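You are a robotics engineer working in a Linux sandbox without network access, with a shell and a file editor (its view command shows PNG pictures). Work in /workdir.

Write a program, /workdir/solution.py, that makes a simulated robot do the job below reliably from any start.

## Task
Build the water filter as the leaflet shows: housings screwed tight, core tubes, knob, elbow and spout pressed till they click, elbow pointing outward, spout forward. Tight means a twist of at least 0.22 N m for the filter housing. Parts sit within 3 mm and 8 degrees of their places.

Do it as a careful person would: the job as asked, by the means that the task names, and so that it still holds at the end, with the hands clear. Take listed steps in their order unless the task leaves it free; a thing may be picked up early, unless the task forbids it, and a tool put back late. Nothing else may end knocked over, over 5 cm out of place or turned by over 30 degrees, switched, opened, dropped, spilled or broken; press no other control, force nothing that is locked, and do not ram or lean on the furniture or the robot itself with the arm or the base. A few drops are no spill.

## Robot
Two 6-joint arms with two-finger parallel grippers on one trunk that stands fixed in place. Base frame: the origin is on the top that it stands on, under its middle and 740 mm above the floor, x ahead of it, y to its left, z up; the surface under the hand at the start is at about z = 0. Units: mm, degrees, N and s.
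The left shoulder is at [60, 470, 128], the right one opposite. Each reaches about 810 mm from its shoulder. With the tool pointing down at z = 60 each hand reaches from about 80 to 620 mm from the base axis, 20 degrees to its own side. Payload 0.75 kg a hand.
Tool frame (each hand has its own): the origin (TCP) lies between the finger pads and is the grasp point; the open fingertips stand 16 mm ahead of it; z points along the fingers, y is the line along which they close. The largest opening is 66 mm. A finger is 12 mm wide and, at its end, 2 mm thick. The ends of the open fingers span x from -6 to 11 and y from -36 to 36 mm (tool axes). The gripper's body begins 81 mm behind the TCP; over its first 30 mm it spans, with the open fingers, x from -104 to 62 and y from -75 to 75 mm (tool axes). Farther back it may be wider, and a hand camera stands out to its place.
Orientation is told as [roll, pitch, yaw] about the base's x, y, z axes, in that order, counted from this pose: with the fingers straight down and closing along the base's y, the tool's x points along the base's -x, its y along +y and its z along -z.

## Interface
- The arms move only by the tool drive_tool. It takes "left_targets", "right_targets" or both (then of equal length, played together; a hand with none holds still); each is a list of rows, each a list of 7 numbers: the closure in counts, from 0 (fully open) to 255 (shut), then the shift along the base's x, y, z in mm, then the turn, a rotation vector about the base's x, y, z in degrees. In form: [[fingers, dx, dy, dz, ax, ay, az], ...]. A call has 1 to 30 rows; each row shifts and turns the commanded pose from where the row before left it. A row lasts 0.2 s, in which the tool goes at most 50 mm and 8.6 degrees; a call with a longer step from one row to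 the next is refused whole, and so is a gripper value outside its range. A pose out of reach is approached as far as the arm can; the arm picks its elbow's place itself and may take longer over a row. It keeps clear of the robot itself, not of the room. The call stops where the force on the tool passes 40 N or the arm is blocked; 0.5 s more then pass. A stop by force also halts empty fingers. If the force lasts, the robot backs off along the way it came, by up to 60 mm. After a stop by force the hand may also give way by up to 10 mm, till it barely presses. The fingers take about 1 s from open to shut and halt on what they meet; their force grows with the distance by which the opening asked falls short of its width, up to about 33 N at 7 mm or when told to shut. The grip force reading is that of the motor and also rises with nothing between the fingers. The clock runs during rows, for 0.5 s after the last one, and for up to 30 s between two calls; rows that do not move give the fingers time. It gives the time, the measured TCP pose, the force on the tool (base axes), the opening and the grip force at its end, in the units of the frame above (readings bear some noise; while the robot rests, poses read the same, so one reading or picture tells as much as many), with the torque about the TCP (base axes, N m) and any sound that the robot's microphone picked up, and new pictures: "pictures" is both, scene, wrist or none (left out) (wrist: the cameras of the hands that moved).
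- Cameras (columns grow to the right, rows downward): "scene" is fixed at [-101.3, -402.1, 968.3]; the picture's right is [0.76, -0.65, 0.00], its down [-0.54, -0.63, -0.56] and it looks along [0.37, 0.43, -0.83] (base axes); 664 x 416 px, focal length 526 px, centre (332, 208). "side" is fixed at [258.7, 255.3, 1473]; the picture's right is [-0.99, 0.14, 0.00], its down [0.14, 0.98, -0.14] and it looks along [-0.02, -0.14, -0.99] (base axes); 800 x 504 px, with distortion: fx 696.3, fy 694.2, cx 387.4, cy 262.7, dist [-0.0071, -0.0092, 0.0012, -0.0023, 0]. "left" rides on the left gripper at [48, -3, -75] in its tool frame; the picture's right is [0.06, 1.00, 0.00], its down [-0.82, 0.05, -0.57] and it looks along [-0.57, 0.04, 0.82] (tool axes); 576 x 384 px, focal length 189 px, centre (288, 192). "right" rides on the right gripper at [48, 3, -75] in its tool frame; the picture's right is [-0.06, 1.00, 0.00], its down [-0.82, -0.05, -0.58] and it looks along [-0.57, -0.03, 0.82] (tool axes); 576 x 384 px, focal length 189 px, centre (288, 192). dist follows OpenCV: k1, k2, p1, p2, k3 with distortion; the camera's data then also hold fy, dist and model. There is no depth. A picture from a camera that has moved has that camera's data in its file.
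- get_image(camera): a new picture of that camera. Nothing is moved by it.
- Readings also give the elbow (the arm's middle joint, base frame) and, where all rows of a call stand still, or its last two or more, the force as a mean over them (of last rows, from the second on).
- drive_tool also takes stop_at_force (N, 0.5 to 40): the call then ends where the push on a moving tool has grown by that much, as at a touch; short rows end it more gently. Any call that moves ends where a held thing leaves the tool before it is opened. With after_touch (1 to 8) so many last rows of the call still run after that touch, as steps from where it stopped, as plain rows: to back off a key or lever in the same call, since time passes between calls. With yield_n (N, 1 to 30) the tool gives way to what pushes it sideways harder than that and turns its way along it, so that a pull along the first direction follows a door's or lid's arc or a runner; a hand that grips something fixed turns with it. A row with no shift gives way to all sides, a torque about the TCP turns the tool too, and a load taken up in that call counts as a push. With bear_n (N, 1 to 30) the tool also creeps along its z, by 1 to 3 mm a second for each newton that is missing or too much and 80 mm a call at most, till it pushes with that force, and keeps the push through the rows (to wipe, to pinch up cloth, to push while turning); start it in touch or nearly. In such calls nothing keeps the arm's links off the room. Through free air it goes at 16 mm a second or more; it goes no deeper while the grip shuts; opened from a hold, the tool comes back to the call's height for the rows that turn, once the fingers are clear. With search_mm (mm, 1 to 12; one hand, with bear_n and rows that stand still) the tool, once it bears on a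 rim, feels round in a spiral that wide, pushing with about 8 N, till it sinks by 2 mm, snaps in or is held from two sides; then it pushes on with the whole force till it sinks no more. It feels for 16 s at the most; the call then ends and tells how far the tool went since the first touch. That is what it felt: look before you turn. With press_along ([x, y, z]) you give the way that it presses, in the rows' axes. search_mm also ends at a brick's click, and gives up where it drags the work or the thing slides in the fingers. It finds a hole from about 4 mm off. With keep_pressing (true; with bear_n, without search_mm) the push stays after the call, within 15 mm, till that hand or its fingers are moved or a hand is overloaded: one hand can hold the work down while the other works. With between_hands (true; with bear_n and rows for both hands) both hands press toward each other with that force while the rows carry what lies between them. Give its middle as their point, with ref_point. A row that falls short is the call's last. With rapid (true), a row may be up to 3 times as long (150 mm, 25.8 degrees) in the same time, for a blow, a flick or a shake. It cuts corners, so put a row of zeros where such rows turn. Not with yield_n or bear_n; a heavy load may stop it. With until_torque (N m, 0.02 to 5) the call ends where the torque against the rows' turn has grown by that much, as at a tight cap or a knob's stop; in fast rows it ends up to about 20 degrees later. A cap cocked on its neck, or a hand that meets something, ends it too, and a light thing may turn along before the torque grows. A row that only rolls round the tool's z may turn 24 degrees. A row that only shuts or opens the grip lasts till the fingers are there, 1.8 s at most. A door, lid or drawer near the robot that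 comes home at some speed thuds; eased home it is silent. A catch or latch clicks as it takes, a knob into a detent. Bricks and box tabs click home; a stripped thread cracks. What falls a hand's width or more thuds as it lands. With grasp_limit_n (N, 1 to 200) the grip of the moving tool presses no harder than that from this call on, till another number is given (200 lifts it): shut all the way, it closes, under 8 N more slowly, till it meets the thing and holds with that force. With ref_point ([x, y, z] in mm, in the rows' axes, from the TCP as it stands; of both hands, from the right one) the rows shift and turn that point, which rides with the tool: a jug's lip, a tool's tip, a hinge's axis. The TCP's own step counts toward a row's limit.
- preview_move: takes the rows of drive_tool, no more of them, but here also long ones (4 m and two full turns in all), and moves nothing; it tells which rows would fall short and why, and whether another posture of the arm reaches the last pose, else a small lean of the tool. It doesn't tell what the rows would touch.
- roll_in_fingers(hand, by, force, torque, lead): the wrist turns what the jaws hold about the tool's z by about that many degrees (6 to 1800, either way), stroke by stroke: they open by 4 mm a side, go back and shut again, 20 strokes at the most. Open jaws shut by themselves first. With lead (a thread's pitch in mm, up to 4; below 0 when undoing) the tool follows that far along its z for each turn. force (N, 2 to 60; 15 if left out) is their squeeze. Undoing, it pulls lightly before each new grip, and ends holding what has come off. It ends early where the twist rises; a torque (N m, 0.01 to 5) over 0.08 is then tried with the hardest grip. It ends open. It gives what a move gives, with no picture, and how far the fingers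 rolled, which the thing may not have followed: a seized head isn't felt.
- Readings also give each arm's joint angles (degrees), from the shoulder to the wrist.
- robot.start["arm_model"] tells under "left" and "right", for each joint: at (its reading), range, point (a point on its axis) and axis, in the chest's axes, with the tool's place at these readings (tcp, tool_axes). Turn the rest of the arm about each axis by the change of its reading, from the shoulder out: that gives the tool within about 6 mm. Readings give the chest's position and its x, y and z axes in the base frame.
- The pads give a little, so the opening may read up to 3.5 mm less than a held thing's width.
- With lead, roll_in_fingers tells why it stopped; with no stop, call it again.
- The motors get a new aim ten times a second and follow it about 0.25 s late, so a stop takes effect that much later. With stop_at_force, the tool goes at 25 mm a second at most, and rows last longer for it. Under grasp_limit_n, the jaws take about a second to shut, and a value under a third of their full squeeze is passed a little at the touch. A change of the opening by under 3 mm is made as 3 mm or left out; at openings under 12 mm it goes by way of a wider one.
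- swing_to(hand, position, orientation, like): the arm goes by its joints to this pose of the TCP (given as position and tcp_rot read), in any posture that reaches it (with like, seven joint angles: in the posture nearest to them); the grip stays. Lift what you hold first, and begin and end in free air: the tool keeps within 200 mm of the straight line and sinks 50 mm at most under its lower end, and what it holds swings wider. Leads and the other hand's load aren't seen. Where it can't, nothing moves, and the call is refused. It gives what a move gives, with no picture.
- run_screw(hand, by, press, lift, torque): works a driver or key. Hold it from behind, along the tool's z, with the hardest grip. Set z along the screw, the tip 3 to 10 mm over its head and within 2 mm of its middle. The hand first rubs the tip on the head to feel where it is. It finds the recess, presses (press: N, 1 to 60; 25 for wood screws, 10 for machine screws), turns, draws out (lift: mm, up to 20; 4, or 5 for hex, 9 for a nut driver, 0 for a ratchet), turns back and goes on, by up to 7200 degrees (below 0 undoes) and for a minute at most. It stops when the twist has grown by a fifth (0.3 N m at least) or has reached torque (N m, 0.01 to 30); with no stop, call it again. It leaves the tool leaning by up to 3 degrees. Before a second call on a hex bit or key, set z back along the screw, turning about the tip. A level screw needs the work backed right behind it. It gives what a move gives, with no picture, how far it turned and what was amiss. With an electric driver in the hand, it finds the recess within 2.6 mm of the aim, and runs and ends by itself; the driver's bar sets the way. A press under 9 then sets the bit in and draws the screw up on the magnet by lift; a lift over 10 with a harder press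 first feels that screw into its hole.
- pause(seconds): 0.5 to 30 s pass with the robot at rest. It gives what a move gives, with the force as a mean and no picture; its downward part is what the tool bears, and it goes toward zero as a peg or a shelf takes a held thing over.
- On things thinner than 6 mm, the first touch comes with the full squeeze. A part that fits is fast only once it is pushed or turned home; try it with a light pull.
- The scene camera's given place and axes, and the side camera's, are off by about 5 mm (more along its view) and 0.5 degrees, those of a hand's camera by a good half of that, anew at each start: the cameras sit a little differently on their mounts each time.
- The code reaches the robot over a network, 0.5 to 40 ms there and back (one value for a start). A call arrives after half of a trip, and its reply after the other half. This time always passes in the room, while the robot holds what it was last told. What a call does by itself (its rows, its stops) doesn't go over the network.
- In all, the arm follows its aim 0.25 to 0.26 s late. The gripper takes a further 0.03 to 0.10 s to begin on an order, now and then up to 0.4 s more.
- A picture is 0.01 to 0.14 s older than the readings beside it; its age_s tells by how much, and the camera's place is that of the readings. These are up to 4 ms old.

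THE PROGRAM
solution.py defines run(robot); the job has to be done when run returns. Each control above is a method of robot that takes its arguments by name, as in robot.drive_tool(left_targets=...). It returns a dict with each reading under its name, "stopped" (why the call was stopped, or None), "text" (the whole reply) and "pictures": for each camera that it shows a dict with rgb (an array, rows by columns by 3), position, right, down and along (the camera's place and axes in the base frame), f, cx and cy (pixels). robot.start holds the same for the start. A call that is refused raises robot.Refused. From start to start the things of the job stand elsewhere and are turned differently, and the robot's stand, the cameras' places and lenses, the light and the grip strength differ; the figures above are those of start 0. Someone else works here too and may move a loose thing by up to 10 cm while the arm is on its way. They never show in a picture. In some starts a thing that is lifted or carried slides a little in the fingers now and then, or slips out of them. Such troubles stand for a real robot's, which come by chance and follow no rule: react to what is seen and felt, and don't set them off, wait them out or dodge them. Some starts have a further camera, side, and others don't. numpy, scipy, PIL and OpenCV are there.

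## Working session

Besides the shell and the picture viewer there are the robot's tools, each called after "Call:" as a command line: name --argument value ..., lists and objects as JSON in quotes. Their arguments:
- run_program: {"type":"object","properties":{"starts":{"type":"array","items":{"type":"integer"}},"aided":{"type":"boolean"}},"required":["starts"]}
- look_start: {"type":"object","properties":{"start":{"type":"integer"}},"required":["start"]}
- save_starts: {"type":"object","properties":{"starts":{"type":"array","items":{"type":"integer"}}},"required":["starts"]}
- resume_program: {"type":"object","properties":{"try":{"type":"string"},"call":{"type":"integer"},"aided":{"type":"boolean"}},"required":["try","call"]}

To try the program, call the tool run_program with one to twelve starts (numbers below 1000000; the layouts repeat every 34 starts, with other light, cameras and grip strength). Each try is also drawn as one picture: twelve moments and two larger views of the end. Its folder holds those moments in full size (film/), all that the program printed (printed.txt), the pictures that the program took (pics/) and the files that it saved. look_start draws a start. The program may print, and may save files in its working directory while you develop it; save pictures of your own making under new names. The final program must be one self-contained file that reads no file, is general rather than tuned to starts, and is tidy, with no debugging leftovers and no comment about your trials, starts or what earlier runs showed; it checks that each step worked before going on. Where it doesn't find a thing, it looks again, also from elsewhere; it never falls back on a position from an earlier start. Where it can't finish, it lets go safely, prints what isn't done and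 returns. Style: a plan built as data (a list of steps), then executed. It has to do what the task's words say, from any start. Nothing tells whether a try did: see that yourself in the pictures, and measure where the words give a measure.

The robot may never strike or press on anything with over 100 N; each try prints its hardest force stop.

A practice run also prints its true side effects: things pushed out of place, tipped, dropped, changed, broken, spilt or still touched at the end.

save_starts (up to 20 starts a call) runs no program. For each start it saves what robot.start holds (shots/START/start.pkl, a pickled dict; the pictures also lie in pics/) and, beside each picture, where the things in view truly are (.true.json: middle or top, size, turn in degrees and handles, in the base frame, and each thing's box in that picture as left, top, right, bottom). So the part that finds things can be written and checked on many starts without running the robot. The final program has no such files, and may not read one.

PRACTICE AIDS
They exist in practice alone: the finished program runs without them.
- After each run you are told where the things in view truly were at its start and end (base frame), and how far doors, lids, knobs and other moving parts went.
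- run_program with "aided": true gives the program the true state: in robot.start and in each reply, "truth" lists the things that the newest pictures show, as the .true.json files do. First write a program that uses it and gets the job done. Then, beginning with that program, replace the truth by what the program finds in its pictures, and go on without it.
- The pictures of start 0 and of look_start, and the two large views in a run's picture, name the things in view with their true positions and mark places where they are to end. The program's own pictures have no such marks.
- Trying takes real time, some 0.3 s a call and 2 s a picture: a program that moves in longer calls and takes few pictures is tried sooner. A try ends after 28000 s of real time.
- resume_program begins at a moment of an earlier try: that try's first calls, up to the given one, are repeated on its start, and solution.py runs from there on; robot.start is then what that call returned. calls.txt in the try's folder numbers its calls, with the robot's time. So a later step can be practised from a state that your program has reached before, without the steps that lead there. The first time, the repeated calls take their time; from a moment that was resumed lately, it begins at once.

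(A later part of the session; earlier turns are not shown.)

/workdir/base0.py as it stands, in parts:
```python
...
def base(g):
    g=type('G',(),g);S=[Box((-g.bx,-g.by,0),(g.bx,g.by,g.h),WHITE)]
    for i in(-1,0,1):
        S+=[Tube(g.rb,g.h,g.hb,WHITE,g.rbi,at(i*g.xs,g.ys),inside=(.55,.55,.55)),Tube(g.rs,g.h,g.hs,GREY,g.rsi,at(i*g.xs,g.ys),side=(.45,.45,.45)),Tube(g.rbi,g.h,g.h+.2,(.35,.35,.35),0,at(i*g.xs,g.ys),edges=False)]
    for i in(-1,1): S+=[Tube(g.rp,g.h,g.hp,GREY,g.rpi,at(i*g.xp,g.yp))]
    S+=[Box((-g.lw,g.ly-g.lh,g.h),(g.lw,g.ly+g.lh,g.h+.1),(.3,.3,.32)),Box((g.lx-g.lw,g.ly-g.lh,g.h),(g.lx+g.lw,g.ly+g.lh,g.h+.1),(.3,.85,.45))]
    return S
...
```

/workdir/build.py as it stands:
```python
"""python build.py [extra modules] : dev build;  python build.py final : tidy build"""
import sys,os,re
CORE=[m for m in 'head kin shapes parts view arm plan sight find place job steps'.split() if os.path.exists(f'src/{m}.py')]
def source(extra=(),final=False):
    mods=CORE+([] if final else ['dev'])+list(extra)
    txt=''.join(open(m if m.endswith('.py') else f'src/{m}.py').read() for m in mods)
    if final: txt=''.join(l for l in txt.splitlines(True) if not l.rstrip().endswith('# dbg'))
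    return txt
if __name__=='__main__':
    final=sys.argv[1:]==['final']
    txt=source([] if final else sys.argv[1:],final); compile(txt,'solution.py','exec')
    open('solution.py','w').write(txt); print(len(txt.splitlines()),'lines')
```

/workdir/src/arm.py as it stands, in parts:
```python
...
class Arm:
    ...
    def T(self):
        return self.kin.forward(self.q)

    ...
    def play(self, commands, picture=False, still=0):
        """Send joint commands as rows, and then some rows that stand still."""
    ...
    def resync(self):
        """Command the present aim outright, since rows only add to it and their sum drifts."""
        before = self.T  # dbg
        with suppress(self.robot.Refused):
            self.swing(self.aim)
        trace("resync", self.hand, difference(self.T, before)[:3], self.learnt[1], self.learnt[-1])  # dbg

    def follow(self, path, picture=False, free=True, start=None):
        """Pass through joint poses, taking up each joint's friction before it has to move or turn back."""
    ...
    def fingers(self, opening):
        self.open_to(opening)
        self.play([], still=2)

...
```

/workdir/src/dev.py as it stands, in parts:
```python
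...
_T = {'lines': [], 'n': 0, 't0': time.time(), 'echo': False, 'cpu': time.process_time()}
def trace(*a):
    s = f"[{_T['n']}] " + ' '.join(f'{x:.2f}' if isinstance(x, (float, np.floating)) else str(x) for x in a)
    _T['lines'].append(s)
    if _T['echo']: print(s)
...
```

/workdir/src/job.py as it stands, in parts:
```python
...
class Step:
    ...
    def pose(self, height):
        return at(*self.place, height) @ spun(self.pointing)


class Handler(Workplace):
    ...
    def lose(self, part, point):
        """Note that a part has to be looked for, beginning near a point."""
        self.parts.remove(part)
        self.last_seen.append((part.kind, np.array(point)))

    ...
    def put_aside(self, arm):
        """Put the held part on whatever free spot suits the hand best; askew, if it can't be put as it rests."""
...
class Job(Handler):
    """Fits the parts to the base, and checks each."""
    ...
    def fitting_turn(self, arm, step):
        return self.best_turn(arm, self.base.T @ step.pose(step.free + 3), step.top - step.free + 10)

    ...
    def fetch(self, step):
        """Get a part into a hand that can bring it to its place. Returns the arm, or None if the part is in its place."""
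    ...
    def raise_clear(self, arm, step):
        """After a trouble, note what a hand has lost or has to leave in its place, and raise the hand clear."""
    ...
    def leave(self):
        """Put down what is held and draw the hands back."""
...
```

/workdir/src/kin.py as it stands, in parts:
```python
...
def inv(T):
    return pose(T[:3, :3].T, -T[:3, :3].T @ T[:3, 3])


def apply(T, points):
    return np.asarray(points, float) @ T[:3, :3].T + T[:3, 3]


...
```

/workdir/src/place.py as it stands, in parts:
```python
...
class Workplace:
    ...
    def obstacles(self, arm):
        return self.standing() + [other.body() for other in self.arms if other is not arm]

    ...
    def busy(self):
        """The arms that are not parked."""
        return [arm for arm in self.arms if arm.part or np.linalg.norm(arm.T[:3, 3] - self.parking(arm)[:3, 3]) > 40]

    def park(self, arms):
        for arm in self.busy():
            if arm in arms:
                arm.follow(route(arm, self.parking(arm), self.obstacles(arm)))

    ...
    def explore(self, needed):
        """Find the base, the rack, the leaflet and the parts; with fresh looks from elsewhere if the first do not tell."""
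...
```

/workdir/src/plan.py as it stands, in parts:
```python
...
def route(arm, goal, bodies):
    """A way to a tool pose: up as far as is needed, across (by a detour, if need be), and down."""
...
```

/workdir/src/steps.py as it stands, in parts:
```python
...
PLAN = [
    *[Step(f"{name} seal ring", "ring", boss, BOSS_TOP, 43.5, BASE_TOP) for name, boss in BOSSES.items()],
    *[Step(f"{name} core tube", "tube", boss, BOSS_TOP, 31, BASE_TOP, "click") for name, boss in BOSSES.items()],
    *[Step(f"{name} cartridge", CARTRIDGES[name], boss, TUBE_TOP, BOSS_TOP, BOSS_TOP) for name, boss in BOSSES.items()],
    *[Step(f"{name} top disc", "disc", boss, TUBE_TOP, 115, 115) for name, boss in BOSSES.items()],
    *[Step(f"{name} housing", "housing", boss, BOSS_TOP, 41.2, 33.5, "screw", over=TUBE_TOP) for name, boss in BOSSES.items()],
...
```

Call:
run_program --starts '[170,190,138,140,142,145,147]'

```text
start 170: the program ran to its end; ended at 527 s after 175 calls; force stops 0; side effects: none; picture: runs/040_start170/film.png
truly, at the start (base frame, mm): filter base middle [308.0, 10.0, 29.0], turned -90.0 degrees; seal ring middle [205.0, 358.0, 19.0], turned -80.0 degrees; white cartridge middle [268.0, -252.0, 35.0], turned 70.0 degrees; top disc middle [431.0, -78.0, 8.0], turned -8.0 degrees; seal ring middle [298.0, 375.0, 19.0], turned -80.0 degrees; black cartridge middle [478.0, -140.0, 35.0], turned 0.0 degrees; top disc middle [150.0, -1.0, 8.0], turned 37.0 degrees; seal ring middle [392.0, 391.0, 19.0], turned -80.0 degrees; green cartridge middle [189.0, -149.0, 35.0], turned 152.0 degrees; top disc middle [440.0, 6.0, 8.0], turned 3.0 degrees; inlet strainer middle [451.0, -393.0, 9.0], turned -61.0 degrees; check valve middle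 [485.0, -49.0, 9.0], turned 33.0 degrees; core tube middle [205.0, 269.0, 62.0], turned -80.0 degrees; filter housing middle [71.0, -149.0, 28.0], turned -92.0 degrees; core tube middle [260.0, 279.0, 62.0], turned -80.0 degrees; filter housing middle [376.0, -306.0, 28.0], turned -26.0 degrees
truly, at the end (base frame, mm): filter base middle [308.0, 10.0, 29.0], turned -90.0 degrees; seal ring middle [205.0, 358.0, 19.0], turned -80.0 degrees; white cartridge middle [268.0, -252.0, 35.0], turned 70.0 degrees; top disc middle [431.0, -78.0, 8.0], turned -8.0 degrees; seal ring middle [298.0, 375.0, 19.0], turned -80.0 degrees; black cartridge middle [478.0, -140.0, 35.0], turned 0.0 degrees; top disc middle [150.0, -1.0, 8.0], turned 37.0 degrees; seal ring middle [392.0, 391.0, 19.0], turned -80.0 degrees; green cartridge middle [189.0, -149.0, 35.0], turned 152.0 degrees; top disc middle [440.0, 6.0, 8.0], turned 3.0 degrees; inlet strainer middle [451.0, -393.0, 9.0], turned -61.0 degrees; check valve middle [485.0, -49.0, 9.0], turned 33.0 degrees; core tube middle [205.0, 269.0, 62.0], turned -80.0 degrees; filter housing middle [71.0, -149.0, 28.0], turned -92.0 degrees; core tube middle [260.0, 279.0, 62.0], turned -80.0 degrees; filter housing middle [376.0, -306.0, 28.0], turned -26.0 degrees
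grab no spout is to be seen
DONE 77
calls 175 real 493 cpu 78

start 190: the program ran to its end; ended at 261 s after 112 calls; force stops 0; side effects: none; picture: runs/040_start190/film.png
truly, at the start (base frame, mm): filter base middle [317.0, 18.0, 29.0], turned -89.0 degrees; seal ring middle [172.0, 335.0, 19.0], turned -77.0 degrees; white cartridge middle [306.0, -243.0, 35.0], turned -179.0 degrees; top disc middle [467.0, -8.0, 8.0], turned 0.0 degrees; seal ring middle [265.0, 356.0, 19.0], turned -77.0 degrees; black cartridge middle [238.0, -202.0, 35.0], turned -90.0 degrees; top disc middle [444.0, 70.0, 8.0], turned 122.0 degrees; seal ring middle [357.0, 377.0, 19.0], turned -77.0 degrees; green cartridge middle [180.0, 65.0, 35.0], turned -179.0 degrees; top disc middle [477.0, 226.0, 8.0], turned -151.0 degrees; inlet strainer middle [412.0, -134.0, 9.0], turned 102.0 degrees; check valve middle [487.0, -80.0, 9.0], turned 111.0 degrees; core tube middle [177.0, 247.0, 62.0], turned -77.0 degrees; filter housing middle [133.0, -188.0, 28.0], turned 30.0 degrees; core tube middle [230.0, 259.0, 62.0], turned -77.0 degrees; filter housing middle [417.0, -231.0, 28.0], turned 11.0 degrees
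truly, at the end (base frame, mm): filter base middle [317.0, 18.0, 29.0], turned -89.0 degrees; seal ring middle [172.0, 335.0, 19.0], turned -77.0 degrees; white cartridge middle [306.0, -243.0, 35.0], turned -179.0 degrees; top disc middle [467.0, -8.0, 8.0], turned 0.0 degrees; seal ring middle [265.0, 356.0, 19.0], turned -77.0 degrees; black cartridge middle [238.0, -202.0, 35.0], turned -90.0 degrees; top disc middle [469.0, 66.0, 8.0], turned 121.0 degrees; seal ring middle [357.0, 377.0, 19.0], turned -77.0 degrees; green cartridge middle [180.0, 65.0, 35.0], turned -179.0 degrees; top disc middle [477.0, 226.0, 8.0], turned -151.0 degrees; inlet strainer middle [412.0, -134.0, 9.0], turned 102.0 degrees; check valve middle [487.0, -80.0, 9.0], turned 111.0 degrees; core tube middle [177.0, 247.0, 62.0], turned -77.0 degrees; filter housing middle [133.0, -188.0, 28.0], turned 30.0 degrees; core tube middle [230.0, 259.0, 62.0], turned -77.0 degrees; filter housing middle [417.0, -231.0, 28.0], turned 11.0 degrees
DONE 70
calls 112 real 233 cpu 30

start 138: the program ran to its end; ended at 275 s after 109 calls; force stops 0; side effects: none; picture: runs/040_start138/film.png
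truly, at the start (base frame, mm): filter base middle [308.0, 10.0, 29.0], turned -90.0 degrees; seal ring middle [278.0, 332.0, 19.0], turned -90.0 degrees; white cartridge middle [108.0, -163.0, 35.0], turned -164.0 degrees; top disc middle [586.0, 259.0, 8.0], turned -104.0 degrees; seal ring middle [373.0, 332.0, 19.0], turned -90.0 degrees; black cartridge middle [438.0, -363.0, 35.0], turned 57.0 degrees; top disc middle [416.0, 71.0, 8.0], turned -17.0 degrees; seal ring middle [468.0, 332.0, 19.0], turned -90.0 degrees; green cartridge middle [486.0, -274.0, 35.0], turned 163.0 degrees; top disc middle [185.0, -13.0, 8.0], turned 28.0 degrees; inlet strainer middle [364.0, -385.0, 9.0], turned -155.0 degrees; check valve middle [224.0, -185.0, 9.0], turned 159.0 degrees; core tube middle [263.0, 245.0, 62.0], turned -90.0 degrees; filter housing middle [178.0, -348.0, 28.0], turned 132.0 degrees; core tube middle [318.0, 245.0, 62.0], turned -90.0 degrees; filter housing middle [349.0, -264.0, 28.0], turned 98.0 degrees
truly, at the end (base frame, mm): filter base middle [308.0, 10.0, 29.0], turned -90.0 degrees; seal ring middle [278.0, 332.0, 19.0], turned -90.0 degrees; white cartridge middle [108.0, -163.0, 35.0], turned -164.0 degrees; top disc middle [586.0, 259.0, 8.0], turned -104.0 degrees; seal ring middle [373.0, 332.0, 19.0], turned -90.0 degrees; black cartridge middle [438.0, -363.0, 35.0], turned 57.0 degrees; top disc middle [416.0, 71.0, 8.0], turned -17.0 degrees; seal ring middle [468.0, 332.0, 19.0], turned -90.0 degrees; green cartridge middle [486.0, -274.0, 35.0], turned 163.0 degrees; top disc middle [185.0, -13.0, 8.0], turned 28.0 degrees; inlet strainer middle [364.0, -385.0, 9.0], turned -155.0 degrees; check valve middle [224.0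, -185.0, 9.0], turned 159.0 degrees; core tube middle [263.0, 245.0, 62.0], turned -90.0 degrees; filter housing middle [178.0, -348.0, 28.0], turned 132.0 degrees; core tube middle [318.0, 245.0, 62.0], turned -90.0 degrees; filter housing middle [349.0, -264.0, 28.0], turned 98.0 degrees
DONE 67
calls 109 real 240 cpu 33

start 140: the program ran to its end; ended at 265 s after 110 calls; force stops 0; side effects: none; picture: runs/040_start140/film.png
truly, at the start (base frame, mm): filter base middle [253.0, 17.0, 29.0], turned -98.0 degrees; seal ring middle [228.0, 332.0, 19.0], turned -90.0 degrees; white cartridge middle [384.0, -119.0, 35.0], turned 75.0 degrees; top disc middle [508.0, 287.0, 8.0], turned 82.0 degrees; seal ring middle [323.0, 332.0, 19.0], turned -90.0 degrees; black cartridge middle [410.0, -206.0, 35.0], turned 30.0 degrees; top disc middle [407.0, 61.0, 8.0], turned 162.0 degrees; seal ring middle [418.0, 332.0, 19.0], turned -90.0 degrees; green cartridge middle [49.0, -147.0, 35.0], turned 77.0 degrees; top disc middle [306.0, -200.0, 8.0], turned 156.0 degrees; inlet strainer middle [87.0, -26.0, 9.0], turned -73.0 degrees; check valve middle [142.0, -206.0, 9.0], turned 116.0 degrees; core tube middle [213.0, 245.0, 62.0], turned -90.0 degrees; filter housing middle [123.0, -286.0, 28.0], turned 103.0 degrees; core tube middle [268.0, 245.0, 62.0], turned -90.0 degrees; filter housing middle [509.0, -298.0, 28.0], turned 88.0 degrees
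truly, at the end (base frame, mm): filter base middle [253.0, 17.0, 29.0], turned -98.0 degrees; seal ring middle [228.0, 332.0, 19.0], turned -90.0 degrees; white cartridge middle [384.0, -119.0, 35.0], turned 75.0 degrees; top disc middle [508.0, 287.0, 8.0], turned 82.0 degrees; seal ring middle [323.0, 332.0, 19.0], turned -90.0 degrees; black cartridge middle [410.0, -206.0, 35.0], turned 30.0 degrees; top disc middle [409.0, 62.0, 8.0], turned 164.0 degrees; seal ring middle [418.0, 332.0, 19.0], turned -90.0 degrees; green cartridge middle [49.0, -147.0, 35.0], turned 77.0 degrees; top disc middle [306.0, -200.0, 8.0], turned 156.0 degrees; inlet strainer middle [87.0, -26.0, 9.0], turned -73.0 degrees; check valve middle [142.0, -206.0, 9.0], turned 116.0 degrees; core tube middle [213.0, 245.0, 62.0], turned -90.0 degrees; filter housing middle [123.0, -286.0, 28.0], turned 103.0 degrees; core tube middle [268.0, 245.0, 62.0], turned -90.0 degrees; filter housing middle [509.0, -298.0, 28.0], turned 88.0 degrees
DONE 69
calls 110 real 246 cpu 30

start 142: the program ran to its end; ended at 275 s after 110 calls; force stops 0; side effects: none; picture: runs/040_start142/film.png
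truly, at the start (base frame, mm): filter base middle [236.0, -53.0, 29.0], turned 2.0 degrees; seal ring middle [243.0, 334.0, 19.0], turned -98.0 degrees; white cartridge middle [301.0, -173.0, 35.0], turned 84.0 degrees; top disc middle [270.0, 116.0, 8.0], turned 55.0 degrees; seal ring middle [338.0, 321.0, 19.0], turned -98.0 degrees; black cartridge middle [462.0, -108.0, 35.0], turned -110.0 degrees; top disc middle [419.0, 137.0, 8.0], turned -82.0 degrees; seal ring middle [432.0, 308.0, 19.0], turned -98.0 degrees; green cartridge middle [379.0, -267.0, 35.0], turned -138.0 degrees; top disc middle [379.0, 64.0, 8.0], turned -23.0 degrees; inlet strainer middle [213.0, 111.0, 9.0], turned 54.0 degrees; check valve middle [449.0, -333.0, 9.0], turned -163.0 degrees; core tube middle [217.0, 250.0, 62.0], turned -98.0 degrees; filter housing middle [177.0, -258.0, 28.0], turned -158.0 degrees; core tube middle [271.0, 242.0, 62.0], turned -98.0 degrees; filter housing middle [333.0, -352.0, 28.0], turned 176.0 degrees
truly, at the end (base frame, mm): filter base middle [236.0, -53.0, 29.0], turned 2.0 degrees; seal ring middle [243.0, 334.0, 19.0], turned -98.0 degrees; white cartridge middle [301.0, -173.0, 35.0], turned 84.0 degrees; top disc middle [270.0, 116.0, 8.0], turned 55.0 degrees; seal ring middle [338.0, 321.0, 19.0], turned -98.0 degrees; black cartridge middle [462.0, -108.0, 35.0], turned -110.0 degrees; top disc middle [419.0, 137.0, 8.0], turned -82.0 degrees; seal ring middle [432.0, 308.0, 19.0], turned -98.0 degrees; green cartridge middle [379.0, -267.0, 35.0], turned -138.0 degrees; top disc middle [379.0, 66.0, 8.0], turned -24.0 degrees; inlet strainer middle [213.0, 111.0, 9.0], turned 54.0 degrees; check valve middle [449.0, -333.0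, 9.0], turned -163.0 degrees; core tube middle [217.0, 250.0, 62.0], turned -98.0 degrees; filter housing middle [177.0, -258.0, 28.0], turned -158.0 degrees; core tube middle [271.0, 242.0, 62.0], turned -98.0 degrees; filter housing middle [333.0, -352.0, 28.0], turned 176.0 degrees
DONE 70
calls 110 real 258 cpu 35

start 145: the program ran to its end; ended at 260 s after 109 calls; force stops 0; side effects: none; picture: runs/040_start145/film.png
truly, at the start (base frame, mm): filter base middle [250.0, 48.0, 29.0], turned -92.0 degrees; seal ring middle [228.0, 382.0, 19.0], turned -90.0 degrees; white cartridge middle [374.0, -119.0, 35.0], turned -31.0 degrees; top disc middle [407.0, 208.0, 8.0], turned 13.0 degrees; seal ring middle [323.0, 382.0, 19.0], turned -90.0 degrees; black cartridge middle [75.0, -72.0, 35.0], turned 133.0 degrees; top disc middle [367.0, 97.0, 8.0], turned -100.0 degrees; seal ring middle [418.0, 382.0, 19.0], turned -90.0 degrees; green cartridge middle [337.0, -199.0, 35.0], turned -87.0 degrees; top disc middle [387.0, 3.0, 8.0], turned -167.0 degrees; inlet strainer middle [124.0, 4.0, 9.0], turned -19.0 degrees; check valve middle [422.0, 60.0, 9.0], turned 0.0 degrees; core tube middle [213.0, 295.0, 62.0], turned -90.0 degrees; filter housing middle [107.0, -314.0, 28.0], turned -167.0 degrees; core tube middle [268.0, 295.0, 62.0], turned -90.0 degrees; filter housing middle [251.0, -291.0, 28.0], turned -115.0 degrees
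truly, at the end (base frame, mm): filter base middle [250.0, 48.0, 29.0], turned -92.0 degrees; seal ring middle [228.0, 382.0, 19.0], turned -90.0 degrees; white cartridge middle [374.0, -119.0, 35.0], turned -31.0 degrees; top disc middle [407.0, 208.0, 8.0], turned 13.0 degrees; seal ring middle [323.0, 382.0, 19.0], turned -90.0 degrees; black cartridge middle [75.0, -72.0, 35.0], turned 133.0 degrees; top disc middle [367.0, 97.0, 8.0], turned -100.0 degrees; seal ring middle [418.0, 382.0, 19.0], turned -90.0 degrees; green cartridge middle [337.0, -199.0, 35.0], turned -87.0 degrees; top disc middle [387.0, 3.0, 8.0], turned -167.0 degrees; inlet strainer middle [123.0, 4.0, 9.0], turned -19.0 degrees; check valve middle [422.0, 60.0, 9.0], turned 0.0 degrees; core tube middle [213.0, 295.0, 62.0], turned -90.0 degrees; filter housing middle [107.0, -314.0, 28.0], turned -167.0 degrees; core tube middle [268.0, 295.0, 62.0], turned -90.0 degrees; filter housing middle [251.0, -291.0, 28.0], turned -115.0 degrees
DONE 68
calls 109 real 244 cpu 29

start 147: the program ran to its end; ended at 272 s after 110 calls; force stops 0; side effects: none; picture: runs/040_start147/film.png
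truly, at the start (base frame, mm): filter base middle [308.0, 60.0, 29.0], turned -90.0 degrees; seal ring middle [270.0, 395.0, 19.0], turned -90.0 degrees; white cartridge middle [264.0, -215.0, 35.0], turned 3.0 degrees; top disc middle [419.0, 76.0, 8.0], turned -129.0 degrees; seal ring middle [365.0, 395.0, 19.0], turned -90.0 degrees; black cartridge middle [197.0, -45.0, 35.0], turned -121.0 degrees; top disc middle [432.0, -64.0, 8.0], turned 126.0 degrees; seal ring middle [460.0, 396.0, 19.0], turned -90.0 degrees; green cartridge middle [497.0, -304.0, 35.0], turned 128.0 degrees; top disc middle [550.0, -226.0, 8.0], turned 112.0 degrees; inlet strainer middle [388.0, -135.0, 9.0], turned -3.0 degrees; check valve middle [189.0, 63.0, 9.0], turned -40.0 degrees; core tube middle [255.0, 308.0, 62.0], turned -90.0 degrees; filter housing middle [124.0, -58.0, 28.0], turned 118.0 degrees; core tube middle [310.0, 308.0, 62.0], turned -90.0 degrees; filter housing middle [364.0, -251.0, 28.0], turned 95.0 degrees
truly, at the end (base frame, mm): filter base middle [308.0, 60.0, 29.0], turned -90.0 degrees; seal ring middle [270.0, 395.0, 19.0], turned -90.0 degrees; white cartridge middle [264.0, -215.0, 35.0], turned 3.0 degrees; top disc middle [419.0, 76.0, 8.0], turned -129.0 degrees; seal ring middle [365.0, 395.0, 19.0], turned -90.0 degrees; black cartridge middle [197.0, -45.0, 35.0], turned -121.0 degrees; top disc middle [432.0, -64.0, 8.0], turned 126.0 degrees; seal ring middle [460.0, 396.0, 19.0], turned -90.0 degrees; green cartridge middle [497.0, -304.0, 35.0], turned 128.0 degrees; top disc middle [550.0, -226.0, 8.0], turned 112.0 degrees; inlet strainer middle [388.0, -135.0, 9.0], turned -3.0 degrees; check valve middle [189.0, 63.0,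 9.0], turned -40.0 degrees; core tube middle [255.0, 308.0, 62.0], turned -90.0 degrees; filter housing middle [124.0, -58.0, 28.0], turned 118.0 degrees; core tube middle [310.0, 308.0, 62.0], turned -90.0 degrees; filter housing middle [364.0, -251.0, 28.0], turned 95.0 degrees
DONE 70
calls 110 real 241 cpu 33
```

```bash
cd /workdir && for s in 170 190 138 140 142 145 147; do echo == $s; awk '/DROPPED/,0' runs/040_start$s/trace.txt | grep -E "choose|discover|gripped|TROUBLE|stood|snap|confirm" | cut -c1-150; done
```

```text
== 170
[101] discover spout [(0.8, 395, 24, 12)] [0.8  0.07]
[101] choose spout right 25.68 40 75 16 [405.74  79.99  19.18] None
[103] confirm spout 0.80 [-1.46 -0.42 -0.01  0.17 -0.04 -0.73] [0.8  0.79] 
[106] confirm spout 0.71 [ 1.22 -0.32  1.04  0.41 -0.1   1.04] [0.71 0.71] 
[110] gripped 8.80 26.60 [-0.6   1.07 -1.79 -0.46 -0.31  0.83]
[118] stood [3.34 2.3  1.35 0.96 0.01 0.26]
[121] confirm spout 0.76 [ 0.17 -0.95  1.98  0.04  0.08 -1.06] [0.76 0.76] 
[121] choose spout left 14.45 70 60 18 [191.86 106.66  18.5 ] [  0.   0.   1. 165. 150.   0.]
[125] confirm spout 0.57 [ 1.62 -1.81 -0.03  0.   -0.01 -0.41] [0.57 0.52] 
[126] confirm spout 0.70 [ 0.68 -0.23 -0.7   0.01 -0.02  0.17] [0.7 0.7] 
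[127] gripped 8.80 26.90 [-0.36 -1.47 -0.62 -0.04  0.1  -0.07]
[134] stood [ 1.44 -0.49 -0.33  0.09 -0.66  0.31]
[138] choose spout right 2.23 11 30 21 [166.56 149.46   0.  ] None
[140] confirm spout 0.60 [-1.    1.33  0.3   0.11  0.21 -0.  ] [0.6  0.55] 
[141] confirm spout 0.63 [ 0.28  1.72  0.93  0.15  0.46 -0.  ] [0.63 0.62] 
[143] gripped 33.80 27.20 [-0.42 -1.87 -1.52 -0.62 -0.02 -0.25]
[172] TOLD heard: snap
[172] pressed 6 [ 0.2  -0.1  52.03 -0.04 -0.38 -0.05] [7.3, 4.2, 19.7] heard: snap
== 190
[44] discover spout [(0.78, 410, 97, 12)] [0.78 0.  ]
[44] choose spout left 24.91 32 90 16 [403.24 153.    19.74] None
[47] confirm spout 0.87 [ 0.08 -0.51  0.54  0.05  0.09  0.77] [0.87 0.86] 
[51] confirm spout 0.90 [ 0.22  0.79  0.76 -0.19  0.01  0.16] [0.9 0.9] 
[53] gripped 8.90 26.60 [ 0.01  0.11  0.05  0.02 -0.1   0.23]
[59] stood [-0.22 -0.31  1.64 -0.17 -0.56  0.27]
[62] confirm spout 0.88 [-0.11 -0.31  0.01 -0.04 -0.02  0.43] [0.88 0.88] 
[62] choose spout left 14.07 55 60 18 [451.39 451.85  18.5 ] [  0.   0.   1. 210.  15.   0.]
[63] confirm spout 0.73 [-0.25  0.99  0.41  0.03  0.05 -0.82] [0.73 0.73] 
[64] confirm spout 0.66 [-0.84 -0.09  0.73 -0.16 -0.05 -0.17] [0.66 0.66] 
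[66] gripped 8.90 26.60 [-0.36 -1.22 -0.35 -0.28 -0.5  -0.62]
[73] stood [-0.42  0.64  0.11 -0.34 -0.25  0.18]
[77] choose spout right 2.56 11 30 20 [209.6   15.39   0.  ] None
[79] confirm spout 0.64 [ 1.69  1.52 -1.38  0.14  0.12  0.  ] [0.64 0.64] 
[80] confirm spout 0.64 [-0.18 -0.32  0.08  0.07  0.19 -0.  ] [0.64 0.64] 
[82] gripped 34.30 27.00 [-1.22  1.89  1.29  0.27 -0.47  0.02]
[109] TOLD heard: snap
[109] pressed 10 [ 0.92  0.9  50.12 -0.05 -0.4   0.3 ] [6.1, 7.7, 26.7] heard: snap
== 138
[44] discover spout [(0.64, 387, 161, 16)] [0.64 0.41 0.23 0.23 0.14 0.14 0.13 0.11]
[44] choose spout left 23.27 32 -75 6 [405.95 106.73  18.34] [  0.68  -0.73  -0.05  91.97 157.37  18.34]
[45] confirm spout 0.74 [-0.05  1.51  0.56 -0.91 -0.32 -0.34] [0.74 0.74] leans
[46] confirm spout 0.69 [ 0.05 -0.24  0.19  0.15  0.03  0.06] [0.69 0.69] 
[47] gripped 8.60 32.40 [ 0.37  0.39  0.6   0.28 -0.01 -0.1 ]
[56] stood [ 0.52 -1.1  -1.29 -0.35 -0.24  0.01]
[59] confirm spout 0.65 [-0.56  1.08 -2.34  2.48  1.69 -0.15] [0.65 0.64] leans
[59] choose spout left 13.73 40 60 18 [ 92.06 157.17  21.23] [  0.   0.   1. 135. 180.   0.]
[60] confirm spout 0.67 [ 0.51 -0.33 -2.5   0.06  0.04  0.33] [0.67 0.66] 
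[61] confirm spout 0.66 [ 0.19 -0.8  -1.35 -0.11 -0.19 -0.47] [0.66 0.65] 
[64] gripped 8.60 32.50 [-0.62  0.63 -0.94 -0.01  0.16 -0.22]
[70] stood [-0.18  0.2  -0.73 -0.16 -0.35  0.27]
[74] choose spout right 2.18 11 30 21 [134.71 180.1    0.  ] None
[77] confirm spout 0.72 [-1.66 -1.11 -0.69  0.05  0.16  0.  ] [0.72 0.7 ] 
[78] confirm spout 0.74 [ 0.72 -0.47 -1.03 -0.18  0.33 -0.  ] [0.74 0.66] 
[79] gripped 33.70 32.80 [-0.41  0.06  0.71 -0.04  0.14 -0.08]
[106] TOLD heard: snap
[106] pressed 6 [ 0.71 -0.44 52.16 -0.02 -0.2   0.02] [14.4, 11.1, 20.7] heard: snap
== 140
[43] discover spout [(0.68, 353, 92, 13)] [0.68 0.57 0.35 0.27 0.27 0.19 0.18 0.18]
[43] choose spout left 22.83 55 90 16 [357.27 148.63  20.15] None
[44] confirm spout 0.83 [ 0.73 -0.65  0.02  0.16 -0.02  0.44] [0.83 0.83] 
[49] confirm spout 0.84 [-0.05  0.16 -0.24  0.43  0.   -0.08] [0.84 0.84] 
[51] gripped 8.70 30.00 [ 0.67 -0.32  0.65 -0.16 -0.24  0.08]
[57] stood [-0.2   0.22  1.05  0.01 -0.05  0.02]
[60] confirm spout 0.86 [ 0.71 -0.03  1.17  0.04  0.05  0.56] [0.86 0.86] 
[60] choose spout left 13.96 70 60 18 [452.58 497.44  18.5 ] [  0.   0.   1. 135. 150.   0.]
[61] confirm spout 0.74 [-0.39  0.5   1.71 -0.03  0.   -0.24] [0.74 0.72] 
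[62] confirm spout 0.62 [-0.92  0.72  1.14 -0.14 -0.08 -0.  ] [0.62 0.6 ] 
[63] gripped 8.70 30.40 [ 0.59  1.36  0.18 -0.01 -0.13  0.04]
[70] stood [ 0.29 -0.29 -0.42  0.12 -0.57  0.43]
[74] choose spout right 2.25 11 30 21 [135.27 149.92   0.  ] None
[77] confirm spout 0.68 [ 2.86  2.22 -0.71 -0.04 -0.18  0.  ] [0.68 0.67] 
[78] confirm spout 0.71 [ 0.73  1.25 -0.66 -0.31  0.12 -0.  ] [0.71 0.71] 
[80] gripped 33.80 30.70 [-0.34  0.09 -0.52 -0.19  0.41  0.51]
[107] TOLD heard: snap
[107] pressed 6 [ 0.39 -0.86 51.85 -0.14 -0.14 -0.01] [7.8, 7.1, 17.4] heard: snap
== 142
[42] discover spout [] [0.41 0.33 0.18 0.1  0.1  0.09 0.08 0.06]
[43] discover spout [(0.59, 395, 51, 14)] [0.59 0.42 0.33 0.3  0.24 0.21 0.21 0.2 ]
[43] choose spout left 23.08 70 90 18 [338.55  55.56  21.67] [  0.97  -0.19  -0.12 423.6  439.64  21.67]
[44] confirm spout 0.77 [ 0.76  0.17 -0.31 -0.02 -0.15  0.37] [0.77 0.76] 
[45] confirm spout 0.71 [ 0.41 -0.09 -0.96  0.1   0.36 -0.4 ] [0.71 0.71] 
[46] gripped 8.70 29.50 [-1.84 -3.73  0.67 -0.32  0.25 -0.62]
[51] stood [ 1.79 -0.24  0.63 -0.39 -0.33  0.44]
[54] confirm spout 0.78 [ 0.37  0.12  0.17  0.02 -0.02  0.11] [0.78 0.78] 
[54] choose spout left 17.62 70 60 18 [426.15 438.88  21.67] [  0.   0.   1. 465.  60.   0.]
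[55] confirm spout 0.69 [-0.6   0.16  0.3  -0.01  0.05 -0.16] [0.69 0.69] 
[56] confirm spout 0.66 [-0.09  0.09 -0.7   0.02 -0.   -0.59] [0.66 0.65] 
[61] gripped 8.70 28.90 [-0.62 -4.94 -1.24 -0.29  0.6  -0.66]
[70] stood [ 2.41 -2.02  2.92 -1.21 -0.16  0.25]
[75] choose spout left 5.99 11 30 22 [467.33  58.1    0.  ] None
[76] confirm spout 0.61 [-0.39  3.03  0.5   0.05 -0.09 -0.  ] [0.61 0.61] 
[77] confirm spout 0.70 [ 0.59  0.41  2.83  0.36  0.18 -0.  ] [0.7  0.38] 
[79] gripped 34.20 28.50 [-0.88 -0.99 -0.21 -0.32  0.06 -0.22]
[107] TOLD heard: snap
[107] pressed 6 [ 0.14  0.9  51.64  0.01 -0.21 -0.12] [5.1, -5.7, 14.7] heard: snap
== 145
[43] discover spout [(0.73, 144, 67, 12)] [0.73 0.09]
[43] choose spout right 18.23 40 90 18 [121.71  14.54  18.32] [  -0.02    0.99   -0.12  142.18 -251.2    18.32]
[46] confirm spout 0.73 [ 0.05  0.45 -0.21 -0.18  0.09 -0.31] [0.73 0.73] 
[47] confirm spout 0.74 [-0.45  0.39  1.12 -0.42  0.1   0.17] [0.74 0.74] 
[48] gripped 8.80 24.10 [-0.28  0.16  2.19 -0.3  -0.44  0.33]
[56] stood [ 0.3  -0.69 -3.03 -0.32  0.42  0.13]
[59] confirm spout 0.84 [-0.85 -0.28  1.08 -0.29 -0.03 -0.73] [0.84 0.84] 
[59] choose spout right 14.24 40 60 18 [ 140.92 -252.26   18.32] [   0.    0.    1.  135. -225.    0.]
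[60] confirm spout 0.79 [-0.19 -0.08  0.88 -0.06 -0.02  0.04] [0.79 0.79] 
[61] confirm spout 0.76 [ 0.05  0.02  1.39 -0.2  -0.02  0.24] [0.76 0.76] 
[62] gripped 8.80 23.40 [-0.58  0.68  2.07 -0.21 -0.06  0.09]
[68] stood [ 0.02 -0.35  0.51  0.23 -0.23 -0.26]
[72] choose spout right 2.82 11 30 20 [ 135.02 -225.35    0.  ] None
[73] confirm spout 0.69 [ 1.86  0.12  0.24 -0.24  0.07 -0.  ] [0.69 0.69] 
[74] confirm spout 0.70 [-1.14  0.31  0.91 -0.58  0.37 -0.  ] [0.7 0.7] 
[77] gripped 34.30 23.60 [-0.1   0.03 -0.74 -0.36  0.13 -0.09]
[106] TOLD heard: snap
[106] pressed 10 [ 0.75  0.32 50.    0.27 -0.48  0.05] [1.5, 4.4, 21.9] heard: snap
== 147
[42] discover spout [(0.67, 386, 83, 14)] [0.67 0.5  0.26 0.22 0.21 0.2  0.18 0.17]
[42] choose spout left 24.98 32 -90 4 [387.99 139.21  20.7 ] None
[44] confirm spout 0.74 [ 2.16 -2.91  1.2   0.05  0.    0.8 ] [0.74 0.61] 
[48] confirm spout 0.58 [-3.92  5.43 -0.76  0.06 -0.02 -2.14] [0.58 0.48] 
[50] gripped 8.70 26.90 [-0.79  0.18 -1.13 -0.26 -0.34 -0.19]
[57] stood [-0.02 -0.5  -0.57  0.2  -0.07  0.27]
[60] confirm spout 0.72 [-1.39 -0.39  0.23  0.   -0.01  1.83] [0.72 0.72] 
[60] choose spout left 14.24 70 60 18 [188.28 165.72  18.5 ] [  0.   0.   1. 165. 150.   0.]
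[62] confirm spout 0.68 [ 0.16 -0.49 -0.32  0.02 -0.    0.1 ] [0.68 0.68] 
[63] confirm spout 0.66 [-0.08 -0.01 -0.04  0.01  0.05 -0.11] [0.66 0.66] 
[65] gripped 8.70 27.20 [-0.32  1.5  -0.13  0.35  0.07  0.41]
[72] stood [-0.22 -1.11 -0.08 -0.64 -0.18  0.41]
[76] choose spout right 2.22 11 30 21 [164.98 148.83   0.  ] None
[78] confirm spout 0.64 [1.24 2.27 0.49 0.11 0.15 0.  ] [0.64 0.63] 
[79] confirm spout 0.69 [-0.2   0.57  0.43  0.12  0.12  0.  ] [0.69 0.68] 
[82] gripped 33.60 27.20 [ 0.67  1.3   0.94 -0.04  0.01 -0.3 ]
[107] TOLD heard: snap
[107] pressed 6 [ 0.18 -0.34 51.82 -0.04 -0.22  0.19] [9.3, 6.6, 17.8] heard: snap
```

```bash
cd /workdir && cp -r src old/src_040 && for d in runs/02[4-9]* runs/03[0-8]*; do [ -f $d/trace.txt ] || continue; n=$(grep -c "STEP" $d/trace.txt); [ $n -ge 15 ] || continue; echo "$d $(grep -E 'TROUBLE|NOT DONE' $d/trace.txt | sed -E 's/\[([0-9]+)\] TROUBLE /\1:/; s/stopped in row [0-9]+ \(([a-z]+) hand\): //; s/; the commanded.*//' | cut -c1-60 | head -5 | tr '\n' '|')"; done
```

```text
runs/025_start15 
runs/025_start16 
runs/025_start17 
runs/025_start19 
runs/025_start20 
runs/025_start21 295:sediment housing the held thing left the tool|442:carbon housing the force on the tool passed its limit at|491:mineral housing a pose was out of reach|
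runs/025_start22 
runs/025_start24 
runs/025_start25 
runs/025_start26 586:inlet strainer no hand can press the strainer|675:spout something keeps the fingers from the spout|
runs/025_start28 
runs/025_start29 
runs/026_start31 349:carbon housing the force on the tool passed its limit at|356:carbon housing the force on the tool passed its limit at|377:carbon housing the force on the tool passed its limit at|383:carbon housing the force on the tool passed its limit at|400:carbon housing the force on the tool passed its limit at|
runs/026_start32 454:carbon housing the force on the tool passed its limit at|
runs/026_start35 261:sediment housing the held thing left the tool|634:spout the held thing left the tool|
runs/026_start37 497:carbon housing something keeps the fingers from the hous|752:spout the spout does not point the right way|
runs/026_start39 365:carbon housing the held thing left the tool|
runs/026_start40 
runs/026_start41 
runs/026_start42 
runs/026_start47 
runs/026_start52 523:mineral housing something keeps the fingers from the hou|
runs/026_start57 498:mineral housing the force on the tool passed its limit a|507:mineral housing the force on the tool passed its limit a|
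runs/026_start67 768:spout the fingers missed the spout|780:spout the fingers missed the spout|791:spout the fingers missed the spout|801:spout the fingers missed the spout|811:spout the fingers missed the spout|
runs/028_start101 
runs/028_start65 
runs/028_start68 162:carbon core tube the tube does not go on straight|176:carbon core tube the tube does not go on straight|217:mineral core tube there is no way to bring the tube to i|783:spout the spout sits badly in the fingers|
runs/028_start69 
runs/028_start70 130:carbon core tube the tube does not go on straight|142:carbon core tube the tube does not go on straight|157:carbon core tube there is no way to bring the tube to it|191:mineral core tube the held thing left the tool|201:mineral core tube the tube is not in its place|
runs/028_start72 
runs/028_start77 
runs/028_start78 616:check valve the force on the tool passed its limit at 40|
runs/028_start79 399:carbon housing the force on the tool passed its limit at|471:mineral housing there is no way to bring the housing to |
runs/028_start80 
runs/028_start82 
runs/028_start91 
runs/031_start102 
runs/031_start104 681:spout the force on the tool passed its limit at 59 N (th|
runs/031_start105 
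runs/031_start106 
runs/031_start107 
runs/031_start108 
runs/031_start109 131:mineral core tube the force on the tool passed its limit|154:mineral core tube the tube could not be taken|161:mineral core tube the force on the tool passed its limit|169:mineral core tube the force on the tool passed its limit|178:mineral core tube the force on the tool passed its limit|
runs/031_start110 585:check valve the valve sits badly in the fingers|
runs/031_start111 
runs/031_start112 
runs/031_start113 
runs/031_start115 
runs/033_start114 577:inlet strainer the strainer did not go into its place|
runs/033_start116 680:spout the held thing left the tool|
runs/033_start117 
runs/033_start118 
runs/033_start120 297:sediment housing the held thing left the tool|
runs/033_start122 56:carbon seal ring the fingers missed the ring|73:carbon seal ring the fingers missed the ring|
runs/033_start123 
runs/033_start125 
runs/033_start129 662:spout a pose was out of reach|
runs/033_start132 
runs/033_start135 86:mineral seal ring the held thing left the tool|138:mineral seal ring the ring does not go home|148:mineral seal ring the fingers missed the ring|179:mineral seal ring no ring is to be seen|203:mineral seal ring no ring is to be seen|
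runs/033_start143 
runs/034_start103 
runs/034_start119 
runs/034_start121 356:carbon housing the held thing left the tool|632:spout the held thing left the tool|
runs/034_start124 627:spout a pose was out of reach|
runs/034_start126 340:carbon housing the held thing left the tool|
runs/034_start127 
runs/034_start128 139:mineral core tube the tube is stuck short of its seat|632:knob the knob does not go on straight|649:knob the knob does not go on straight|
runs/034_start130 
runs/034_start131 
runs/034_start133 289:sediment housing the held thing left the tool|496:mineral housing the held thing left the tool|
runs/034_start134 
runs/034_start136 
runs/037_start141 208:carbon cartridge the black cartridge did not go into its|529:carbon housing the force on the tool passed its limit at|568:carbon housing the force on the tool passed its limit at|
runs/037_start144 266:sediment housing the held thing left the tool|
runs/038_start170 712:spout no spout is to be seen|742:spout no spout is to be seen|772:spout no spout is to be seen|802:spout no spout is to be seen|832:spout no spout is to be seen|
runs/038_start171 
runs/038_start172 
runs/038_start175 
runs/038_start182 
runs/038_start184 
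runs/038_start189 
runs/038_start190 56:carbon seal ring the fingers missed the ring|393:carbon housing the held thing left the tool|732:spout the held thing left the tool|770:spout there is no way to bring the spout to its place|812:spout no spout is to be seen|
runs/038_start191 
runs/038_start192 263:mineral core tube the tube did not go into its place|826:spout a pose was out of reach|
runs/038_start197 220:mineral cartridge the held thing left the tool|752:spout a pose was out of reach|
runs/038_start202 
```

```bash
cd /workdir && cat > v/stress.py <<'E'


def regain(job, step):
    why = []
    for attempt in range(5):
        try:
            for arm in job.busy(): arm.resync()
            holder = next((arm for arm in job.arms if arm.part), None)
            if holder: job.put_aside(holder)
            arm = job.fetch(step)
            if arm and job.fitting_turn(arm, step) is not None: return arm, why
        except (Failure, Interrupted, job.robot.Refused) as e:
            why.append(str(e)[:28]); trace('TROUBLE', step.what, e)
            for arm in job.busy():
                with suppress(Interrupted, job.robot.Refused): job.raise_clear(arm, step)
    return None, why


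def main(robot):
    job = Job(robot); _T['job'] = job
    job.explore([s.kind for s in PLAN])
    rng = np.random.default_rng(int(abs(job.base.T[0, 3]) * 100))
    banned, plain = [], job.loose
    job.loose = lambda name: [p for p in plain(name) if p not in banned]
    by = {s.what: s for s in PLAN}
    for what, drops in STRESS:
        step, out = by[what], []
        banned[:] = []; trace('STEP', what)
        arm, why = regain(job, step)
        for _ in range(drops if arm else 0):
            banned[:] = [p for p in plain(step.kind) if p is not arm.part]
            try:
                job.park([o for o in job.arms if o is not arm])
                path = route(arm, job.base.T @ step.pose(step.top + 12) @ job.fitting_turn(arm, step) @ inv(arm.carried), job.obstacles(arm))
                arm.follow(path[:rng.integers(1, len(path))])
                arm.fingers(arm.width + 14); arm.play([], still=3)
            except Interrupted: pass
            part, arm.part = arm.part, None
            tip = apply(arm.T, arm.carried[:3, 3]); job.lose(part, tip); job.raise_clear(arm, step)
            trace('DROPPED', what, tip); n = _T['n']
            arm, why = regain(job, step)
            trace('REGAINED' if arm else 'LOST', what, why)
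            out.append(f"{'ok' if arm else 'LOST'}@{n}+{_T['n'] - n}" + (str(sorted(set(why))) if why else ''))
            if not arm: break
        print(what, *out)
        job.last_seen, job.missed = [], set()
        for a in job.arms:
            a.shunned = []
            if a.part:
                try: job.put_aside(a)
                except (Failure, Interrupted): job.leave()
    job.leave()
E
printf '\nSTRESS = [("sediment housing", 3), ("carbon housing", 2), ("mineral housing", 2), ("spout", 3), ("mineral cartridge", 2)]\n' > v/stress_a.py
python build.py v/stress.py v/stress_a.py
```

```text
2732 lines
```

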